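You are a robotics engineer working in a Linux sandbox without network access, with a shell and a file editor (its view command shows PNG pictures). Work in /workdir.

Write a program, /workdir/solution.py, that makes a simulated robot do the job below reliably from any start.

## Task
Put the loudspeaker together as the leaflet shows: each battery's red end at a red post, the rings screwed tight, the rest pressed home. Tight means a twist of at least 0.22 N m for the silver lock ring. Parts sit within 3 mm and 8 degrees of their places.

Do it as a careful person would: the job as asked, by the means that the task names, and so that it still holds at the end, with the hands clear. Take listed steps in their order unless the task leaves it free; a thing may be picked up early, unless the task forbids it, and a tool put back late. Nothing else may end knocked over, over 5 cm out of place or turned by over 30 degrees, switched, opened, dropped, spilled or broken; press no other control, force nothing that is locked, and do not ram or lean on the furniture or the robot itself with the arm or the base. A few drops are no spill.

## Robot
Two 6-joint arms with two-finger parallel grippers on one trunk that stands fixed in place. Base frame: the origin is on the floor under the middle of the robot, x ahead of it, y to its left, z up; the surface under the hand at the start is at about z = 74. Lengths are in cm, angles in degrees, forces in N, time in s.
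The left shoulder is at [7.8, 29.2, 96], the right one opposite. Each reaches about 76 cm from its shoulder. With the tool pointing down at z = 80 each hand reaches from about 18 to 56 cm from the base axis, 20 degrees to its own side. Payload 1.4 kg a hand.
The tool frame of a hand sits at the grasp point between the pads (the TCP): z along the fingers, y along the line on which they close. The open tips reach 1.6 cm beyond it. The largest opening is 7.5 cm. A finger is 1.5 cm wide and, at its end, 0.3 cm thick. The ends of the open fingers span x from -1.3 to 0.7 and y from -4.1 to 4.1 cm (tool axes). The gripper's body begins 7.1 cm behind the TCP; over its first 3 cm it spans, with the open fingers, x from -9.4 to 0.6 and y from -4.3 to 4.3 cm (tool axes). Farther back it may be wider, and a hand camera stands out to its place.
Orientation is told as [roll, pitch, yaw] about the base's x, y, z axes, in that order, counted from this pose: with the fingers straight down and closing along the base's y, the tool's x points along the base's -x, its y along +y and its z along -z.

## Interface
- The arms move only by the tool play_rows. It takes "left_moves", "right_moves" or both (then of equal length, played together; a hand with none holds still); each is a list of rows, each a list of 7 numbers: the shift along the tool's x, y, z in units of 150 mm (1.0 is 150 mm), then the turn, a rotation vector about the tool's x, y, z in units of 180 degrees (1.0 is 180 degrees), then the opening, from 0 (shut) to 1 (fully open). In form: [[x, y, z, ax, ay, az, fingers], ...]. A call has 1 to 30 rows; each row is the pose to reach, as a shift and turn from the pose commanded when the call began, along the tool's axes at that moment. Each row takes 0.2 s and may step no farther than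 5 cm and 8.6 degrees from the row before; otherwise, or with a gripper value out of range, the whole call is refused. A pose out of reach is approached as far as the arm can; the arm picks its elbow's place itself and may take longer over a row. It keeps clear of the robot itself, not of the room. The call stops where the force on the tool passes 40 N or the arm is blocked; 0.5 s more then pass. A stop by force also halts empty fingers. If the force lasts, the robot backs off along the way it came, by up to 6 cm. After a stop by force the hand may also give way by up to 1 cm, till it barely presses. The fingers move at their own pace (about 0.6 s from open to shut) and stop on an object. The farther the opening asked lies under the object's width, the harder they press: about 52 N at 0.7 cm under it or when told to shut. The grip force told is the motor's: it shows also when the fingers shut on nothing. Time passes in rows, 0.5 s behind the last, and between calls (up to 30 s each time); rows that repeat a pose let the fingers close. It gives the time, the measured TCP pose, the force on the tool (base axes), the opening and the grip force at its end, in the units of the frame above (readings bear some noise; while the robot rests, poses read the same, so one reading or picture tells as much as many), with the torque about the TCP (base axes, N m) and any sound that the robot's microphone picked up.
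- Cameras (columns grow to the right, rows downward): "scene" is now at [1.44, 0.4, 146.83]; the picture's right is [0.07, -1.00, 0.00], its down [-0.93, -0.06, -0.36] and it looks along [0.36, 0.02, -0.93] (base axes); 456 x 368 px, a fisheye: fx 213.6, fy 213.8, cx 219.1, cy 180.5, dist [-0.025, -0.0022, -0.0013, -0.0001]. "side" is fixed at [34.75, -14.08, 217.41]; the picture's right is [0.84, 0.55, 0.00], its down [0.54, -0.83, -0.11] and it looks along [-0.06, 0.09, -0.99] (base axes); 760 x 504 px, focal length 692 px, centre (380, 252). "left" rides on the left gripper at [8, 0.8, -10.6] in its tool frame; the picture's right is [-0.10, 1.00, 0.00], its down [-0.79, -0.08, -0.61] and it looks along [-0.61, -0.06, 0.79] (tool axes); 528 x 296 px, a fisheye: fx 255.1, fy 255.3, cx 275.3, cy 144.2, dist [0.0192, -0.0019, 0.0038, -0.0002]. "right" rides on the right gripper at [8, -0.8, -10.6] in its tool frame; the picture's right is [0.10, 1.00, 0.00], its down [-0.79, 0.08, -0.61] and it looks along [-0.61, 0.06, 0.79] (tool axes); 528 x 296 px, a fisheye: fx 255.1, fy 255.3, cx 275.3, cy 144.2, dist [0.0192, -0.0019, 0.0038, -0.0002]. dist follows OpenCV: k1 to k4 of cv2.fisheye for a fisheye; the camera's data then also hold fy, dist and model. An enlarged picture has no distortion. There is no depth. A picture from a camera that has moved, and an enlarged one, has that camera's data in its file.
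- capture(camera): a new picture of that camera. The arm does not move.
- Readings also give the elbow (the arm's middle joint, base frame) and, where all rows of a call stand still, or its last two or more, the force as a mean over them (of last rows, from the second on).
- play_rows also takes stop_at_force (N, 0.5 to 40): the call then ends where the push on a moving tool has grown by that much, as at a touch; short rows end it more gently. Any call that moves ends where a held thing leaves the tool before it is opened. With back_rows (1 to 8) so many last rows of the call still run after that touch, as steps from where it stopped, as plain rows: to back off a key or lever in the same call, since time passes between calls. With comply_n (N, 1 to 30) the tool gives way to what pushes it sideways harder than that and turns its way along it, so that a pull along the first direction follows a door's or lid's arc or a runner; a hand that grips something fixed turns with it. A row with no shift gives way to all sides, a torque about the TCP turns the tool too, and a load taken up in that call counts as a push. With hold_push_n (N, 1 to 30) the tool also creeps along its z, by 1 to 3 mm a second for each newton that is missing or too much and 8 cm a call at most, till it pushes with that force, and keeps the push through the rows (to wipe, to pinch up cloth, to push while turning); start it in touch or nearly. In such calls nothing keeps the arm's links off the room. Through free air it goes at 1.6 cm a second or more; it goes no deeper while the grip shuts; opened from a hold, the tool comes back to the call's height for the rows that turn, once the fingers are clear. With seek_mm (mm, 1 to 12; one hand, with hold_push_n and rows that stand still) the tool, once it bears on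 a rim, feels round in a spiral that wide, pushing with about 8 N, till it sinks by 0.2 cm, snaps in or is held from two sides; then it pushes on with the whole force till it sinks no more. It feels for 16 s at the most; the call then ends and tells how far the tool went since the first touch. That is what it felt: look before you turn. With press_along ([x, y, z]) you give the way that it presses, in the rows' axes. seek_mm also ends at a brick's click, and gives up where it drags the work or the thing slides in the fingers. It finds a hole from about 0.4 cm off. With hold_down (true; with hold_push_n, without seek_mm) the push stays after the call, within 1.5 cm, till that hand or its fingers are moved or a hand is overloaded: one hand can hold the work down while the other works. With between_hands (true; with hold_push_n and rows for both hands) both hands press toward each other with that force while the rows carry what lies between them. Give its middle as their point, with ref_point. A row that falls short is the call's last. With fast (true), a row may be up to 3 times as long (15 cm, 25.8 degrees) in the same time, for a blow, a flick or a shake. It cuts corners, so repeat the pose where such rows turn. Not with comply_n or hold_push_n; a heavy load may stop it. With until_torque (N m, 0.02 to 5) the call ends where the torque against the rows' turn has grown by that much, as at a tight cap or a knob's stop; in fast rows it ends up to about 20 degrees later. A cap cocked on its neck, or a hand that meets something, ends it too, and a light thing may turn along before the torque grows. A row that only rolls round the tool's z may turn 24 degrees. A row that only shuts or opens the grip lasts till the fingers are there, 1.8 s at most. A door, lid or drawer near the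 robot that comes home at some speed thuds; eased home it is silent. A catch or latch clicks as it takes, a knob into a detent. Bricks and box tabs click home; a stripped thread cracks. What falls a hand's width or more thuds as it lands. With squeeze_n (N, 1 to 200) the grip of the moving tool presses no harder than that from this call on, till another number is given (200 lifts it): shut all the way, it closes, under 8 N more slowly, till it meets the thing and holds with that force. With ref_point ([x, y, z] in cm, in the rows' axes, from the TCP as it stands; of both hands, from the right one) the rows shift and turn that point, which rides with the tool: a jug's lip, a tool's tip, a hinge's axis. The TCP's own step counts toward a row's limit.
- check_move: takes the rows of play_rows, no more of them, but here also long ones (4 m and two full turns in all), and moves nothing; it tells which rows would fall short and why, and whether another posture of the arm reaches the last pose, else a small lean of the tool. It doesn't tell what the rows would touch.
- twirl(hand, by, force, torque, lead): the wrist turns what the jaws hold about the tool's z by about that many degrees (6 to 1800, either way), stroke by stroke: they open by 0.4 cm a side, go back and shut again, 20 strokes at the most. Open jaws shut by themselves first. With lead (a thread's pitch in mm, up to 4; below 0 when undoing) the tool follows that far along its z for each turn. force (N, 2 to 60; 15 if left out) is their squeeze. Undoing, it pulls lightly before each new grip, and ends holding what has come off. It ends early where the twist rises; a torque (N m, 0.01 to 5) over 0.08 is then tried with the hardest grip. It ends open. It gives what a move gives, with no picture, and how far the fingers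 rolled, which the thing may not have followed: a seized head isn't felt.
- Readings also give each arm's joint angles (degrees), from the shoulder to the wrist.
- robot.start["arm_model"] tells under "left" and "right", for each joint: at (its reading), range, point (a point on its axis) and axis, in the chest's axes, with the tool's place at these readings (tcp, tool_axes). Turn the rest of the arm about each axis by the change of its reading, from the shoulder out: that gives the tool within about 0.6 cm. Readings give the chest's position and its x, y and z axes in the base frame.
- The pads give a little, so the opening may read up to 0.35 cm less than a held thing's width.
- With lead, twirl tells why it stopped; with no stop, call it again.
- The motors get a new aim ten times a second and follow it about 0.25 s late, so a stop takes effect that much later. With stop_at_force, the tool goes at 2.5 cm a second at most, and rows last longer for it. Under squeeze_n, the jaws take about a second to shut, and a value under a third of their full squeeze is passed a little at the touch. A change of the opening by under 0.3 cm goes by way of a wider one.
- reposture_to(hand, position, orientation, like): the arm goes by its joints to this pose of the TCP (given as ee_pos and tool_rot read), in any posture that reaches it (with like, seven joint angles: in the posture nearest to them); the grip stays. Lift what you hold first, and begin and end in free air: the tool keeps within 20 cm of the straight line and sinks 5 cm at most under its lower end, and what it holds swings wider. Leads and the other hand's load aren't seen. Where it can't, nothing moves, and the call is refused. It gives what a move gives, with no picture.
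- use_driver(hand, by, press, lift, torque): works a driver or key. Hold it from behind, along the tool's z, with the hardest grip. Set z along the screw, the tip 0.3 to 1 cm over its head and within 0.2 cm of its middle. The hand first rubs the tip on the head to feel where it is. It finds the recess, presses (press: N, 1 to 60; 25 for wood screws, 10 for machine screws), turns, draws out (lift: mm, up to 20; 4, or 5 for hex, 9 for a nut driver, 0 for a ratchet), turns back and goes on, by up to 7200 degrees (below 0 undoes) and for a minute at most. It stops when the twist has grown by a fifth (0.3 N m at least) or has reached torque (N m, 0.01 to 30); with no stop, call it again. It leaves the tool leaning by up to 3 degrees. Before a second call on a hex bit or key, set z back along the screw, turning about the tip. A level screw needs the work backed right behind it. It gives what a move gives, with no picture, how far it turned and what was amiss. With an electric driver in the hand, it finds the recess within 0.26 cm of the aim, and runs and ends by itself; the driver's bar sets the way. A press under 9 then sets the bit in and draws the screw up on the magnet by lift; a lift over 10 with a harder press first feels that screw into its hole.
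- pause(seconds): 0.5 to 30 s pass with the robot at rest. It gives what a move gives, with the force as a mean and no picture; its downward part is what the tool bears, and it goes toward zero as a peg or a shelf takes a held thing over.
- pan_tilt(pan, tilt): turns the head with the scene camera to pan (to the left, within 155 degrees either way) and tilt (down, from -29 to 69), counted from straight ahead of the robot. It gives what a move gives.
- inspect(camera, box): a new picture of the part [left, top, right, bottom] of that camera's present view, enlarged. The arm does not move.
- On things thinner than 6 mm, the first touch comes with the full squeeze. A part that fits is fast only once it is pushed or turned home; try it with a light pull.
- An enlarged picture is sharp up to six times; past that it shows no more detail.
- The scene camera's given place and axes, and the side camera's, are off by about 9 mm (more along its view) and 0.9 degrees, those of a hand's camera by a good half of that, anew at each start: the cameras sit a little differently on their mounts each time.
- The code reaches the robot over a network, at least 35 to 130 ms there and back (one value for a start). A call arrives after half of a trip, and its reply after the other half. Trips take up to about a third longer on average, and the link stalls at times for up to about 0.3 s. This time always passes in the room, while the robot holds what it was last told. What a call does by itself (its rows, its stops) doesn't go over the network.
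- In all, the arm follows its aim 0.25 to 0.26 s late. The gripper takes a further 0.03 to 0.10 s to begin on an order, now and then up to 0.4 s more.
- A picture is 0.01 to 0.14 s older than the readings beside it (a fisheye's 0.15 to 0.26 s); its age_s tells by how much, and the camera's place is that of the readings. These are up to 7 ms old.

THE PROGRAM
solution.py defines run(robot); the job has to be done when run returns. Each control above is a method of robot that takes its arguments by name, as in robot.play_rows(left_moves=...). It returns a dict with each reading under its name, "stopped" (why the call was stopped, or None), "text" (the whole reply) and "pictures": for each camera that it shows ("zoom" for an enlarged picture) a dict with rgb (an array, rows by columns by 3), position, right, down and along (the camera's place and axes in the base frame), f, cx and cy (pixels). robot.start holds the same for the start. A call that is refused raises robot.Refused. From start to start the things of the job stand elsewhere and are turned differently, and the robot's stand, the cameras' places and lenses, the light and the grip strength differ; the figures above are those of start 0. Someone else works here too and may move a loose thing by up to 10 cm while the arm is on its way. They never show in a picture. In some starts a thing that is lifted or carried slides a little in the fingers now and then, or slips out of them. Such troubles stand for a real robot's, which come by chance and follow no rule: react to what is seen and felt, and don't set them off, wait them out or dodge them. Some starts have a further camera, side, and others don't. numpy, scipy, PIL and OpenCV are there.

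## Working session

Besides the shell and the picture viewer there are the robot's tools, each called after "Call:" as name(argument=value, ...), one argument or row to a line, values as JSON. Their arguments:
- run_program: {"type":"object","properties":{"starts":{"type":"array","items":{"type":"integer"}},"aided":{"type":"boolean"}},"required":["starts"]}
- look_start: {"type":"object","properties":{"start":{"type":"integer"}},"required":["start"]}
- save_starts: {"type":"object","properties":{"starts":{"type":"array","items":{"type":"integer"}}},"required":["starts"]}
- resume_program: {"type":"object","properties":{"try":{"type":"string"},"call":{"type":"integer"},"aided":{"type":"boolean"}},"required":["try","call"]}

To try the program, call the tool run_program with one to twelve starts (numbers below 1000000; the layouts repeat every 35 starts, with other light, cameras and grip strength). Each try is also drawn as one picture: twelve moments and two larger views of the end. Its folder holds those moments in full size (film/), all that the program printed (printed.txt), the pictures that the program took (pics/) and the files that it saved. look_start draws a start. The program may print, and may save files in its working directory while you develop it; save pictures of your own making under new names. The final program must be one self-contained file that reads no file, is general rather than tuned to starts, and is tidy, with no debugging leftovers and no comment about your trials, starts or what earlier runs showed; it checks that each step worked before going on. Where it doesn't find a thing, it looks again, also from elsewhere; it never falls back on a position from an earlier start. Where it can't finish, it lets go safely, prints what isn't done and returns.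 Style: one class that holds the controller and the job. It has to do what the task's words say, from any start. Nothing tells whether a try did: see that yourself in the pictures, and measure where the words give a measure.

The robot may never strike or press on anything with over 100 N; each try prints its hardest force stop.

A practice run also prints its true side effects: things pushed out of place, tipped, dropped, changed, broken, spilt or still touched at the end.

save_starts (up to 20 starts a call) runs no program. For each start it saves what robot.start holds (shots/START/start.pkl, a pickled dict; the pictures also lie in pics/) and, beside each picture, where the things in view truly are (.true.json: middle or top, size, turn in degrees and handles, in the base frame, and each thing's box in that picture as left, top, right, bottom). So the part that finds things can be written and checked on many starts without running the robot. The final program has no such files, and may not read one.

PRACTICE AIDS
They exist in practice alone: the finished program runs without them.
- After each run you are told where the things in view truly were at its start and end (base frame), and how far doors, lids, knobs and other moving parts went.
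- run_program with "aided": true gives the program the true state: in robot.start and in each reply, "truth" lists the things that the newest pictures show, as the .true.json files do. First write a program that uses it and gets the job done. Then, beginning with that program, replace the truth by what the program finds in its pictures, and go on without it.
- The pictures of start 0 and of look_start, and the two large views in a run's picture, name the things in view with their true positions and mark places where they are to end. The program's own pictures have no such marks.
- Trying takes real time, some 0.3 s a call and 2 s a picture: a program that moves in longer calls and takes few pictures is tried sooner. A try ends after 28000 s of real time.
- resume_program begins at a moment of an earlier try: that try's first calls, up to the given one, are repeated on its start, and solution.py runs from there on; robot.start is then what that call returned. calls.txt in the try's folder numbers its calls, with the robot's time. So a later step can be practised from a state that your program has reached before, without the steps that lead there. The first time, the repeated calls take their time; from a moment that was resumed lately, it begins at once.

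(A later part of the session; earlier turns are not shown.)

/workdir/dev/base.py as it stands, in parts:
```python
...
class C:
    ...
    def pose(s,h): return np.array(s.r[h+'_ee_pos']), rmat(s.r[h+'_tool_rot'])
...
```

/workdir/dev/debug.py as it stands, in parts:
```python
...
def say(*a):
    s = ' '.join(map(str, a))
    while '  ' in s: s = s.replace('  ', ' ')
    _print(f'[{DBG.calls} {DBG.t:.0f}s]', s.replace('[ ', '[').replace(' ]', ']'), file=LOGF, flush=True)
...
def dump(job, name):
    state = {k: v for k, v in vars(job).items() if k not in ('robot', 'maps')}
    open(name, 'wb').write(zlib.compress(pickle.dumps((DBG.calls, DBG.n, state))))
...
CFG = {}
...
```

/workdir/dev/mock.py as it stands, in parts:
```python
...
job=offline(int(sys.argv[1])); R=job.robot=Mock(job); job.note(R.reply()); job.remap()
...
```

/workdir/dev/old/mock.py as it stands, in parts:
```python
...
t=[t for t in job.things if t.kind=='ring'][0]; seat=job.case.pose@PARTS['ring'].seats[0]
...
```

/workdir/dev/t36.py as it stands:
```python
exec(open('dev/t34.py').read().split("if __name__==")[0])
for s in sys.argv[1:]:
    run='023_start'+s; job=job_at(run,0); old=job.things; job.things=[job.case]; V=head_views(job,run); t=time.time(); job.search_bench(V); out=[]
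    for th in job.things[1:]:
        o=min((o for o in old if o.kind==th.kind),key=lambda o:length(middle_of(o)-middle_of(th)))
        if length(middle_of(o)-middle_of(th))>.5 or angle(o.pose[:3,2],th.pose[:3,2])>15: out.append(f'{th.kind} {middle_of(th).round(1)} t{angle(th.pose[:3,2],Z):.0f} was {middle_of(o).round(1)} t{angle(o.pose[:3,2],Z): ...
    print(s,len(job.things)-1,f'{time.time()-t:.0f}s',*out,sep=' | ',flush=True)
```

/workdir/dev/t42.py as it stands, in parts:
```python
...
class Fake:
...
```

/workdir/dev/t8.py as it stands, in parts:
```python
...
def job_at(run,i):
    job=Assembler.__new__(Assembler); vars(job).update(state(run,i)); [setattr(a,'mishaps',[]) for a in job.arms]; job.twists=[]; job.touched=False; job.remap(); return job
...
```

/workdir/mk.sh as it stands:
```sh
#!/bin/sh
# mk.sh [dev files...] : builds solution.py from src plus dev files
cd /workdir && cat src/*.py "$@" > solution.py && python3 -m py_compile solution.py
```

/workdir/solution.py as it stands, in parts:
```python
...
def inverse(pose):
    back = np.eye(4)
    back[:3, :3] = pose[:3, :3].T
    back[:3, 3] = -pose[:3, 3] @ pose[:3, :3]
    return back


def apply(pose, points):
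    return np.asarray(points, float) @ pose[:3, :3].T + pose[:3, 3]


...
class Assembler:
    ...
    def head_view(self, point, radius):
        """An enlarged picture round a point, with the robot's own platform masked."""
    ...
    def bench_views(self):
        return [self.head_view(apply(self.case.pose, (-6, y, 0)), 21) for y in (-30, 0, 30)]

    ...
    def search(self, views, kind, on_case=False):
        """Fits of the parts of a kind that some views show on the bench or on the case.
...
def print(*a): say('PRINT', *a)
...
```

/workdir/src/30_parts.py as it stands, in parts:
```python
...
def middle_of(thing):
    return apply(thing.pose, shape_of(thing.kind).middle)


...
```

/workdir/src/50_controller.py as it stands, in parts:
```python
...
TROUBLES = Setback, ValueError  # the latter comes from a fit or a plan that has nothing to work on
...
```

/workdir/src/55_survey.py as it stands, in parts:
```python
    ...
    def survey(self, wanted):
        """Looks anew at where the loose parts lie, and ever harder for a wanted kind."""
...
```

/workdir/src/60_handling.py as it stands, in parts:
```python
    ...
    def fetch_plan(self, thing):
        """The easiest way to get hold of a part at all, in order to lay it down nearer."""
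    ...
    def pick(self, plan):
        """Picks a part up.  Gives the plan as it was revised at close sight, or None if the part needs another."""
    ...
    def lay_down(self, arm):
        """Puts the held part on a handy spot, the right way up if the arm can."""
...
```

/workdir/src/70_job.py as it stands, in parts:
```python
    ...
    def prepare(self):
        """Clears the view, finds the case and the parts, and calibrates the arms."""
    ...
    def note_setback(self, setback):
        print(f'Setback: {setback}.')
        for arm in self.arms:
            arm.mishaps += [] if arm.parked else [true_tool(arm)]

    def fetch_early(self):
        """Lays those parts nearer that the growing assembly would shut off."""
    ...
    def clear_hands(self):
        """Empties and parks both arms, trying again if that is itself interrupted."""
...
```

```bash
cd /workdir; cat > dev/cfg_far.py <<'E'
CFG.update(limit=720)
def main(job):
    job.prepare(); job.fetch_early()
    def far(t): p = middle_of(t); return np.hypot(p[0] - 6, abs(p[1]) - 30)
    for _ in range(4):
        todo = sorted([t for t in job.things if not t.seated and far(t) > 64], key=far)
        say('FAR', [(t.kind, round(far(t), 1)) for t in todo])
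        if not todo: break
        dump(job, f'state{_}.pkl')
        plan = job.fetch_plan(todo[-1])
        if not np.isfinite(plan.cost): say('NO PLAN'); break
        try:
            if job.pick(plan): job.lay_down(plan.arm)
        except TROUBLES as e:
            job.note_setback(e); job.clear_hands(); job.survey(plan.thing.kind)
    job.clear_hands()
CFG['main'] = main
E
./mk.sh dev/debug.py dev/cfg_far.py
```

```text
(no output)
```

Call:
run_program(
  starts=[71,73,38,3,74],
)

```text
start 71: the program ran to its end; ended at 248 s after 122 calls; force stops 0; side effects: none; picture: runs/025_start71/film.png
truly, at the start (base frame, cm): blue circuit board middle [39.4, 0.2, 77.9], turned -90.0 degrees; woofer middle [32.2, 10.6, 75.3], turned 110.0 degrees; woofer middle [42.8, -22.5, 76.4], turned -156.0 degrees; purple battery middle [39.4, 8.7, 76.0], turned -90.0 degrees; purple battery middle [33.5, -8.3, 75.5], turned 19.0 degrees; teal baffle middle [47.7, 0.2, 76.1], turned -90.0 degrees; silver lock ring middle [49.2, 27.9, 76.0], turned 123.0 degrees; round grille middle [40.8, 17.9, 75.6], turned 162.0 degrees; copper tweeter middle [32.1, 28.3, 74.9], turned -115.0 degrees; orange bumper middle [67.2, -11.7, 75.6], turned 160.0 degrees; silver lock ring middle [45.4, -34.8, 74.9], turned -68.0 degrees; round grille middle [35.3, -15.4, 75.5], turned 172.0 degrees; copper tweeter middle [66.3, -3.6, 74.9], turned 98.0 degrees; orange bumper middle [61.8, -21.8, 76.7], turned 25.0 degrees; white bass tube middle [69.6, -2.6, 74.9], turned -4.0 degrees; yellow knob middle [53.0, -34.0, 74.7], turned -173.0 degrees
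truly, at the end (base frame, cm): blue circuit board middle [39.4, 0.2, 77.9], turned -90.0 degrees; woofer middle [32.2, 10.6, 75.3], turned 110.0 degrees; woofer middle [42.8, -22.5, 76.4], turned -156.0 degrees; purple battery middle [39.4, 8.7, 76.0], turned -90.0 degrees; purple battery middle [33.5, -8.3, 75.5], turned 19.0 degrees; teal baffle middle [47.7, 0.2, 76.1], turned -90.0 degrees; silver lock ring middle [49.2, 27.9, 76.0], turned 123.0 degrees; round grille middle [40.8, 17.9, 75.6], turned 162.0 degrees; copper tweeter middle [32.1, 28.3, 74.9], turned -115.0 degrees; orange bumper middle [49.4, -17.7, 76.7], turned 119.0 degrees; silver lock ring middle [45.4, -34.8, 74.9], turned -68.0 degrees; round grille middle [35.3, -15.4, 75.5], turned 172.0 degrees; copper tweeter middle [43.1, -14.9, 76.0], turned 54.0 degrees; orange bumper middle [61.8, -21.8, 76.7], turned 25.0 degrees; white bass tube middle [38.8, 24.2, 76.2], turned 115.0 degrees; yellow knob middle [53.0, -34.0, 74.7], turned -173.0 degrees

start 73: the program ran to its end; ended at 279 s after 133 calls; force stops 0; side effects: none; picture: runs/025_start73/film.png
truly, at the start (base frame, cm): blue circuit board middle [44.4, 0.2, 77.9], turned -90.0 degrees; woofer middle [51.9, 18.1, 76.4], turned -171.0 degrees; woofer middle [60.2, -26.0, 76.4], turned -169.0 degrees; purple battery middle [44.1, 12.3, 76.0], turned -13.0 degrees; purple battery middle [43.8, -15.1, 76.0], turned -56.0 degrees; teal baffle middle [53.1, -1.9, 76.1], turned -85.0 degrees; silver lock ring middle [50.9, 30.6, 76.0], turned 163.0 degrees; round grille middle [41.6, 28.7, 75.4], turned 124.0 degrees; copper tweeter middle [72.7, 28.2, 74.9], turned -159.0 degrees; orange bumper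 middle [38.5, 19.5, 75.4], turned -180.0 degrees; silver lock ring middle [70.8, -25.0, 75.8], turned -77.0 degrees; round grille middle [39.9, -28.2, 75.2], turned -40.0 degrees; copper tweeter middle [38.5, -9.4, 74.9], turned -154.0 degrees; orange bumper middle [69.5, -8.6, 76.7], turned 138.0 degrees; white bass tube middle [69.0, 8.0, 76.2], turned 127.0 degrees; yellow knob middle [38.5, -15.5, 74.7], turned 115.0 degrees
truly, at the end (base frame, cm): blue circuit board middle [44.4, 0.2, 77.9], turned -90.0 degrees; woofer middle [51.9, 18.1, 76.4], turned -171.0 degrees; woofer middle [60.2, -26.0, 76.4], turned -169.0 degrees; purple battery middle [44.1, 12.3, 76.0], turned -13.0 degrees; purple battery middle [43.8, -15.1, 76.0], turned -56.0 degrees; teal baffle middle [53.1, -1.9, 76.1], turned -85.0 degrees; silver lock ring middle [50.9, 30.6, 76.0], turned 163.0 degrees; round grille middle [41.6, 28.7, 75.4], turned 124.0 degrees; copper tweeter middle [45.1, 22.5, 76.0], turned 120.0 degrees; orange bumper middle [38.5, 19.5, 75.4], turned -180.0 degrees; silver lock ring middle [42.1, -37.0, 74.9], turned -45.0 degrees; round grille middle [39.9, -28.2, 75.2], turned -40.0 degrees; copper tweeter middle [38.5, -9.4, 74.9], turned -154.0 degrees; orange bumper middle [51.3, -19.3, 76.7], turned 91.0 degrees; white bass tube middle [43.8, -21.6, 76.2], turned 107.0 degrees; yellow knob middle [38.5, -15.5, 74.7], turned 115.0 degrees

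start 38: the program ran to its end; ended at 285 s after 145 calls; force stops 0; side effects: none; picture: runs/025_start38/film.png
truly, at the start (base frame, cm): blue circuit board middle [44.4, 0.2, 77.9], turned -90.0 degrees; woofer middle [51.9, 18.1, 76.4], turned -171.0 degrees; woofer middle [60.2, -26.0, 76.4], turned -169.0 degrees; purple battery middle [44.1, 12.3, 76.0], turned -13.0 degrees; purple battery middle [43.8, -15.1, 76.0], turned -56.0 degrees; teal baffle middle [53.1, -1.9, 76.1], turned -85.0 degrees; silver lock ring middle [50.9, 30.6, 76.0], turned 163.0 degrees; round grille middle [41.6, 28.7, 75.4], turned 124.0 degrees; copper tweeter middle [72.7, 28.2, 74.9], turned -159.0 degrees; orange bumper middle [38.5, 19.5, 75.4], turned 180.0 degrees; silver lock ring middle [70.7, -25.0, 75.8], turned -77.0 degrees; round grille middle [39.9, -28.2, 75.2], turned -40.0 degrees; copper tweeter middle [38.5, -9.4, 74.9], turned -154.0 degrees; orange bumper middle [69.5, -8.6, 76.7], turned 138.0 degrees; white bass tube middle [69.0, 8.0, 76.2], turned 127.0 degrees; yellow knob middle [38.5, -15.5, 74.7], turned 115.0 degrees
truly, at the end (base frame, cm): blue circuit board middle [44.4, 0.2, 77.9], turned -90.0 degrees; woofer middle [51.9, 18.1, 76.4], turned -171.0 degrees; woofer middle [60.2, -26.0, 76.4], turned -169.0 degrees; purple battery middle [44.1, 12.3, 76.0], turned -13.0 degrees; purple battery middle [43.8, -15.1, 76.0], turned -56.0 degrees; teal baffle middle [53.1, -1.9, 76.1], turned -85.0 degrees; silver lock ring middle [50.9, 30.6, 76.0], turned 163.0 degrees; round grille middle [41.6, 28.7, 75.4], turned 124.0 degrees; copper tweeter middle [45.3, 22.3, 76.0], turned 141.0 degrees; orange bumper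 middle [38.5, 19.5, 75.4], turned 180.0 degrees; silver lock ring middle [41.7, -37.3, 74.9], turned -53.0 degrees; round grille middle [39.9, -28.2, 75.2], turned -40.0 degrees; copper tweeter middle [38.5, -9.4, 74.9], turned -154.0 degrees; orange bumper middle [52.3, -19.4, 76.7], turned 90.0 degrees; white bass tube middle [43.1, -21.7, 76.2], turned 99.0 degrees; yellow knob middle [38.5, -15.5, 74.7], turned 115.0 degrees

start 3: the program ran to its end; ended at 236 s after 119 calls; force stops 0; side effects: none; picture: runs/025_start3/film.png
truly, at the start (base frame, cm): blue circuit board middle [44.4, 0.2, 77.9], turned -90.0 degrees; woofer middle [51.9, 18.1, 76.4], turned -171.0 degrees; woofer middle [60.2, -26.0, 76.4], turned -169.0 degrees; purple battery middle [44.1, 12.3, 76.0], turned -13.0 degrees; purple battery middle [43.8, -15.1, 76.0], turned -56.0 degrees; teal baffle middle [53.1, -1.9, 76.1], turned -85.0 degrees; silver lock ring middle [50.9, 30.6, 76.0], turned 163.0 degrees; round grille middle [41.6, 28.7, 75.4], turned 124.0 degrees; copper tweeter middle [72.7, 28.2, 74.9], turned -159.0 degrees; orange bumper middle [38.5, 19.5, 75.4], turned -180.0 degrees; silver lock ring middle [70.7, -25.0, 75.8], turned -77.0 degrees; round grille middle [39.9, -28.2, 75.2], turned -40.0 degrees; copper tweeter middle [38.5, -9.4, 74.9], turned -154.0 degrees; orange bumper middle [69.5, -8.6, 76.7], turned 138.0 degrees; white bass tube middle [69.0, 8.0, 76.2], turned 127.0 degrees; yellow knob middle [38.5, -15.5, 74.7], turned 115.0 degrees
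truly, at the end (base frame, cm): blue circuit board middle [44.4, 0.2, 77.9], turned -90.0 degrees; woofer middle [51.9, 18.1, 76.4], turned -171.0 degrees; woofer middle [60.2, -26.0, 76.4], turned -169.0 degrees; purple battery middle [44.1, 12.3, 76.0], turned -13.0 degrees; purple battery middle [43.8, -15.1, 76.0], turned -56.0 degrees; teal baffle middle [53.1, -1.9, 76.1], turned -85.0 degrees; silver lock ring middle [50.9, 30.6, 76.0], turned 163.0 degrees; round grille middle [41.6, 28.7, 75.4], turned 124.0 degrees; copper tweeter middle [45.3, 22.2, 76.0], turned -139.0 degrees; orange bumper middle [38.5, 19.5, 75.4], turned 180.0 degrees; silver lock ring middle [70.8, -25.0, 75.8], turned -77.0 degrees; round grille middle [39.9, -28.2, 75.2], turned -40.0 degrees; copper tweeter middle [38.5, -9.4, 74.9], turned -154.0 degrees; orange bumper middle [49.6, -24.7, 76.7], turned 150.0 degrees; white bass tube middle [43.4, -22.2, 76.2], turned 104.0 degrees; yellow knob middle [38.5, -15.5, 74.7], turned 115.0 degrees

start 74: the program ran to its end; ended at 147 s after 62 calls; force stops 0; side effects: none; picture: runs/025_start74/film.png
truly, at the start (base frame, cm): blue circuit board middle [39.4, 0.2, 77.9], turned -90.0 degrees; woofer middle [45.6, 17.7, 76.4], turned 134.0 degrees; woofer middle [66.8, -24.8, 75.3], turned 97.0 degrees; purple battery middle [31.2, 17.0, 74.9], turned 90.0 degrees; purple battery middle [39.4, -8.3, 76.0], turned -90.0 degrees; teal baffle middle [47.7, 0.2, 76.1], turned -90.0 degrees; silver lock ring middle [50.7, 26.2, 76.0], turned -90.0 degrees; round grille middle [31.4, 31.6, 74.5], turned -103.0 degrees; copper tweeter middle [43.4, 34.0, 74.9], turned -44.0 degrees; orange bumper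 middle [59.2, 24.9, 76.7], turned -150.0 degrees; silver lock ring middle [50.7, -25.8, 76.0], turned -90.0 degrees; round grille middle [36.7, -30.0, 75.2], turned 168.0 degrees; copper tweeter middle [56.6, -24.9, 76.0], turned 179.0 degrees; orange bumper middle [66.4, -13.1, 76.3], turned -117.0 degrees; white bass tube middle [37.3, 7.7, 76.2], turned 51.0 degrees; yellow knob middle [31.4, -8.8, 74.7], turned -30.0 degrees
truly, at the end (base frame, cm): blue circuit board middle [39.4, 0.2, 77.9], turned -90.0 degrees; woofer middle [45.6, 17.7, 76.4], turned 135.0 degrees; woofer middle [66.8, -24.8, 75.3], turned 97.0 degrees; purple battery middle [31.2, 17.0, 74.9], turned 90.0 degrees; purple battery middle [39.4, -8.3, 76.0], turned -90.0 degrees; teal baffle middle [47.7, 0.2, 76.1], turned -90.0 degrees; silver lock ring middle [50.7, 26.2, 76.0], turned -90.0 degrees; round grille middle [31.4, 31.6, 74.5], turned -103.0 degrees; copper tweeter middle [43.4, 34.0, 74.9], turned -44.0 degrees; orange bumper middle [59.2, 24.9, 76.7], turned -150.0 degrees; silver lock ring middle [50.7, -25.8, 76.0], turned -90.0 degrees; round grille middle [36.7, -30.0, 75.2], turned 168.0 degrees; copper tweeter middle [56.6, -24.9, 76.0], turned 179.0 degrees; orange bumper middle [44.6, -19.3, 76.7], turned -90.0 degrees; white bass tube middle [37.3, 7.7, 76.2], turned 51.0 degrees; yellow knob middle [31.4, -8.8, 74.7], turned -30.0 degrees
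```

```bash
cd /workdir; for s in 71 73 38 3 74; do echo "## $s"; grep -E "Setback|FAR|NO PLAN|pick |END|CRASH|!!" runs/025_start$s/log.txt | cut -c1-130; done; for s in 73 38 3; do echo "## $s"; grep -B9 "pick left.*from \[10.* 2[78]" runs/025_start$s/log.txt | grep -v "FAR\|put_down\|pick" | cut -c1-120; done
```

```text
## 71
[40 100s] pick right cost 7.8 w 5.8 STOPOVER from [10. -12. 0.5] tilt 0 pick lean 48 roll 0 yaw -20 place False
[55 128s] pick X
[55 128s] PRINT Setback: the tweeter is not where it was.
[73 162s] pick left cost 25.9 w 2.0 STOPOVER ROUGH from [12.4 -2.8 -0.2] tilt 81 pick lean 45 roll 26 yaw -67 place False
[88 185s] FAR [('tweeter', np.float64(70.3))]
[105 218s] pick right cost 13.6 w 2.3 STOPOVER from [15.8 -11.3 -0.1] tilt 1 pick lean 55 roll -0 yaw 8 place False
[117 237s] FAR []
[122 248s] END real 326 cpu 60
## 73
[40 101s] pick left cost 8.9 w 2.0 STOPOVER from [7. 7.8 1.] tilt 0 pick lean 54 roll -0 yaw -19 place False
[51 118s] FAR [('ring', np.float64(65.4)), ('tweeter', np.float64(67.4)), ('bumper', np.float64(67.4))]
[62 144s] pick right cost 8.5 w 1.6 STOPOVER from [7.7 -8.6 1.5] tilt 0 pick lean 54 roll -0 yaw 48 place False
[75 164s] FAR [('ring', np.float64(65.4)), ('tweeter', np.float64(67.4))]
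[92 198s] pick left cost 16.9 w 2.3 STOPOVER from [10.6 28. -0.2] tilt 0 pick lean 54 roll -0 yaw 20 place False
[104 218s] FAR [('ring', np.float64(65.4))]
[117 247s] pick right cost 10.2 w 5.6 STOPOVER from [8.6 -25.3 0.6] tilt 19 pick lean 47 roll -4 yaw -11 place False
[128 267s] FAR []
[133 279s] END real 380 cpu 70
## 38
[44 107s] pick left cost 9.2 w 2.0 STOPOVER from [7. 8. 1.1] tilt 0 pick lean 54 roll -0 yaw -10 place False
[73 157s] pick X
[73 157s] PRINT Setback: the tweeter does not sit in the fingers as it should.
[91 182s] FAR [('ring', np.float64(65.3)), ('bumper', np.float64(67.3))]
[101 207s] pick right cost 8.6 w 1.6 STOPOVER from [7.6 -8.5 1.5] tilt 1 pick lean 54 roll 0 yaw 47 place False
[114 228s] FAR [('ring', np.float64(65.3))]
[127 252s] pick right cost 9.8 w 5.6 STOPOVER from [8.8 -25.2 0.6] tilt 17 pick lean 49 roll -1 yaw -2 place False
[140 274s] FAR []
[145 285s] END real 394 cpu 77
## 3
[40 101s] pick left cost 8.9 w 2.0 STOPOVER from [7. 7.9 1.2] tilt 2 pick lean 56 roll 0 yaw -19 place False
[51 118s] FAR [('bumper', np.float64(65.9)), ('tweeter', np.float64(66.6))]
[72 154s] pick left cost 15.2 w 2.3 STOPOVER from [10.8 28.3 -0.2] tilt 1 pick lean 55 roll -0 yaw 21 place False
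[88 179s] FAR [('bumper', np.float64(65.9))]
[102 207s] pick right cost 8.4 w 1.6 STOPOVER from [7.6 -8.5 1.6] tilt 0 pick lean 54 roll -0 yaw 48 place False
[114 226s] FAR []
[119 236s] END real 305 cpu 59
## 74
[32 94s] pick None
[44 116s] pick right cost 17.7 w 2.6 STOPOVER ROUGH from [9.7 -13.3 1.3] tilt 15 pick lean 43 roll 6 yaw -18 place False
[57 137s] FAR []
[62 147s] END real 217 cpu 48
## 73
[70 159s] bear 2N h -0.32 off [0.09 0.07] F [-2. -1. 7.]
[75 164s] fix_on_thing #17 sup 0.93 m 0.93/2 bumper change [0.24 0.03 0.22 -0.8 0.07 -0.92] tilt 0 T-
[78 178s] fix_on_thing #18 sup 0.84 m 0.84/8 tweeter change [-0.08 -0.09 0.12 0.9 -0.6 0.54] tilt 0 T-
[80 182s] fix_on_thing #19 sup 0.80 m 0.80/2 tweeter change [-0.06 -0.09 0.08 -0.48 -0.07 -0.23] tilt 0 T-
[81 184s] settle 1 err [-0.05 0.1 0.17 -0.03 -0.78 -0.3]
[88 193s] settle 6 err [-0.34 -0.01 -0.32 -0.63 -0.12 -0.88]
[92 198s] fix_in_hand #20 sup 0.75 m 0.75/7 tweeter w 2.13 change [-0.09 -0.04 0.17 0.33 0.74 -0.34]
## 38
## 3
[53 127s] fix_on_thing #14 sup 0.80 m 0.80/8 tweeter change [-0.17 0.19 -0.02 0.17 -0.4 0.56] tilt 0 T-
[55 132s] fix_on_thing #15 sup 0.75 m 0.74/2 tweeter change [-0.1 -0.17 0.15 -0.68 0.04 -0.44] tilt 0 T-
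[56 133s] settle 1 err [-0.09 0.13 0.33 -0.08 -1.01 -1.08]
[63 143s] settle 6 err [-0.26 -0.17 -0.06 -2.3 0.46 -1.93]
[64 143s] fix_on_thing #16 sup 0.60 m 0.59/8 tweeter change [-0.22 0.12 0.3 -0.53 -0.83 -0.71] tilt 1 T-
[68 148s] settle 3 err [-0.07 0.09 -0.05 0.64 -0.3 0.49]
[72 154s] fix_in_hand #17 sup 0.73 m 0.71/11 tweeter w 2.13 change [-0.25 0.02 0.4 0.21 0.92 1.74]
```

```bash
cd /workdir; export OMP_NUM_THREADS=1 OPENBLAS_NUM_THREADS=1; cp -r src dev/old/src_025; cat > dev/t43.py <<'E'
exec(open('dev/t42.py').read().split("if __name__=='__main__':")[0])
run='024_start71'; job=job_at(run,0); job.things=[t for t in job.things if t.kind!='tube']; job.doubted=[]
job.robot=Fake(run,(111,112,113,114)); job.handled={'tube'}
views=job.bench_views(); v=job.head_view(job.case.pose[:3,3],15)
for f in job.search(views,'tube')+job.search([v],'tube',True): print(apply(inverse(job.case.pose),f.middle).round(1),f'{f.merit:.2f}')
E
(python3 dev/t43.py; timeout 100 python3 dev/t36.py 2>&1 | tail -5 | cut -c1-200) > /tmp/a.txt 2>&1 &
timeout 110 python3 dev/mock.py 2 s 2>&1 | tail -8 | cut -c1-200; wait; cat /tmp/a.txt; ./mk.sh; head -30 solution.py; grep -n "#" solution.py | grep -v "# -----" | cut -c1-170; python3 -m pyflakes solution.py 2>&1 | head; grep -n "open(\|import " solution.py
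```

```text
  setback Setback('test')
Setback: test.
ring 384 652 3
woofer 385 656 1
ring 412 698 2
ring 441 744 1
grille 473 799 2
grille 497 839 1
[-22.3  28.4  -0. ] 0.39
[-21.5 -28.6   0.7] 0.41
[16.2 19.1  2.7] 0.42
[ 17.6 -19.5   2.9] 0.47
[-18.4  -9.6   0.9] 0.36
[12.4 -2.8 -0.2] 0.66
[-26.9 -11.3  -0.2] 0.17
[-1.1 -9.8  2.3] 0.28
[-0.7 -2.3  1.5] 0.36
[0.6 2.1 1.3] 0.24
[-1.2  9.4  2.3] 0.31
"""Assembles the portable loudspeaker with two arms, guided by the head and hand cameras.

Lengths are in cm and angles in degrees.  A pose is a 4 x 4 matrix.
"""
from contextlib import suppress
from functools import lru_cache
from itertools import product
from types import SimpleNamespace as Record

import cv2
import numpy as np
from scipy import ndimage
from scipy.spatial.transform import Rotation

X, Y, Z = np.eye(3)


# ---------------------------------------------------------------- poses

def turn(axis, degrees):
    """The pose that turns about an axis through the origin."""
    return twist(np.r_[0, 0, 0, unit(axis) * np.radians(degrees)])


def twist(six):
    """The pose of a shift and a rotation vector (radians)."""
    pose = np.eye(4)
    pose[:3, :3] = cv2.Rodrigues(np.array(six[3:], float))[0]
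    pose[:3, 3] = six[:3]
    return pose
577:STRETCHED = -55  # the elbow's angle beyond which it is nearly straight
628:# What is unknown about an arm: joint offsets, sag under its weight, the place of its base, and a
629:# remainder (shift and turn of the tool) that holds only near the present posture.
633:GIVE = 0.03  # cm a newton that a pushing tool reads lower than it is
634:MOST_WOUND = 11.0  # degrees by which a pushing tool may trail its command for long
725:# Boxes on both sides of the jig's middle line: range ahead, range aside, height over the mat.
1176:        colours[colours == DARK] = METAL  # light shines through a lying tube, so its bore may be any grey
1459:TROUBLES = Setback, ValueError  # the latter comes from a fit or a plan that has nothing to work on
2313:        # No rest suits the grip: the part goes down as near to one as the hand can hold it.
2418:            # The height at which the part stalled is known, so it tells the pictures' error along their sight.
2487:            # One edge rests on the rim of the recess: the part has to slide downhill before it bears a push.
python3.13: No module named pyflakes
5:from contextlib import suppress
6:from functools import lru_cache
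7:from itertools import product
8:from types import SimpleNamespace as Record
10:import cv2
11:import numpy as np
12:from scipy import ndimage
13:from scipy.spatial.transform import Rotation
```

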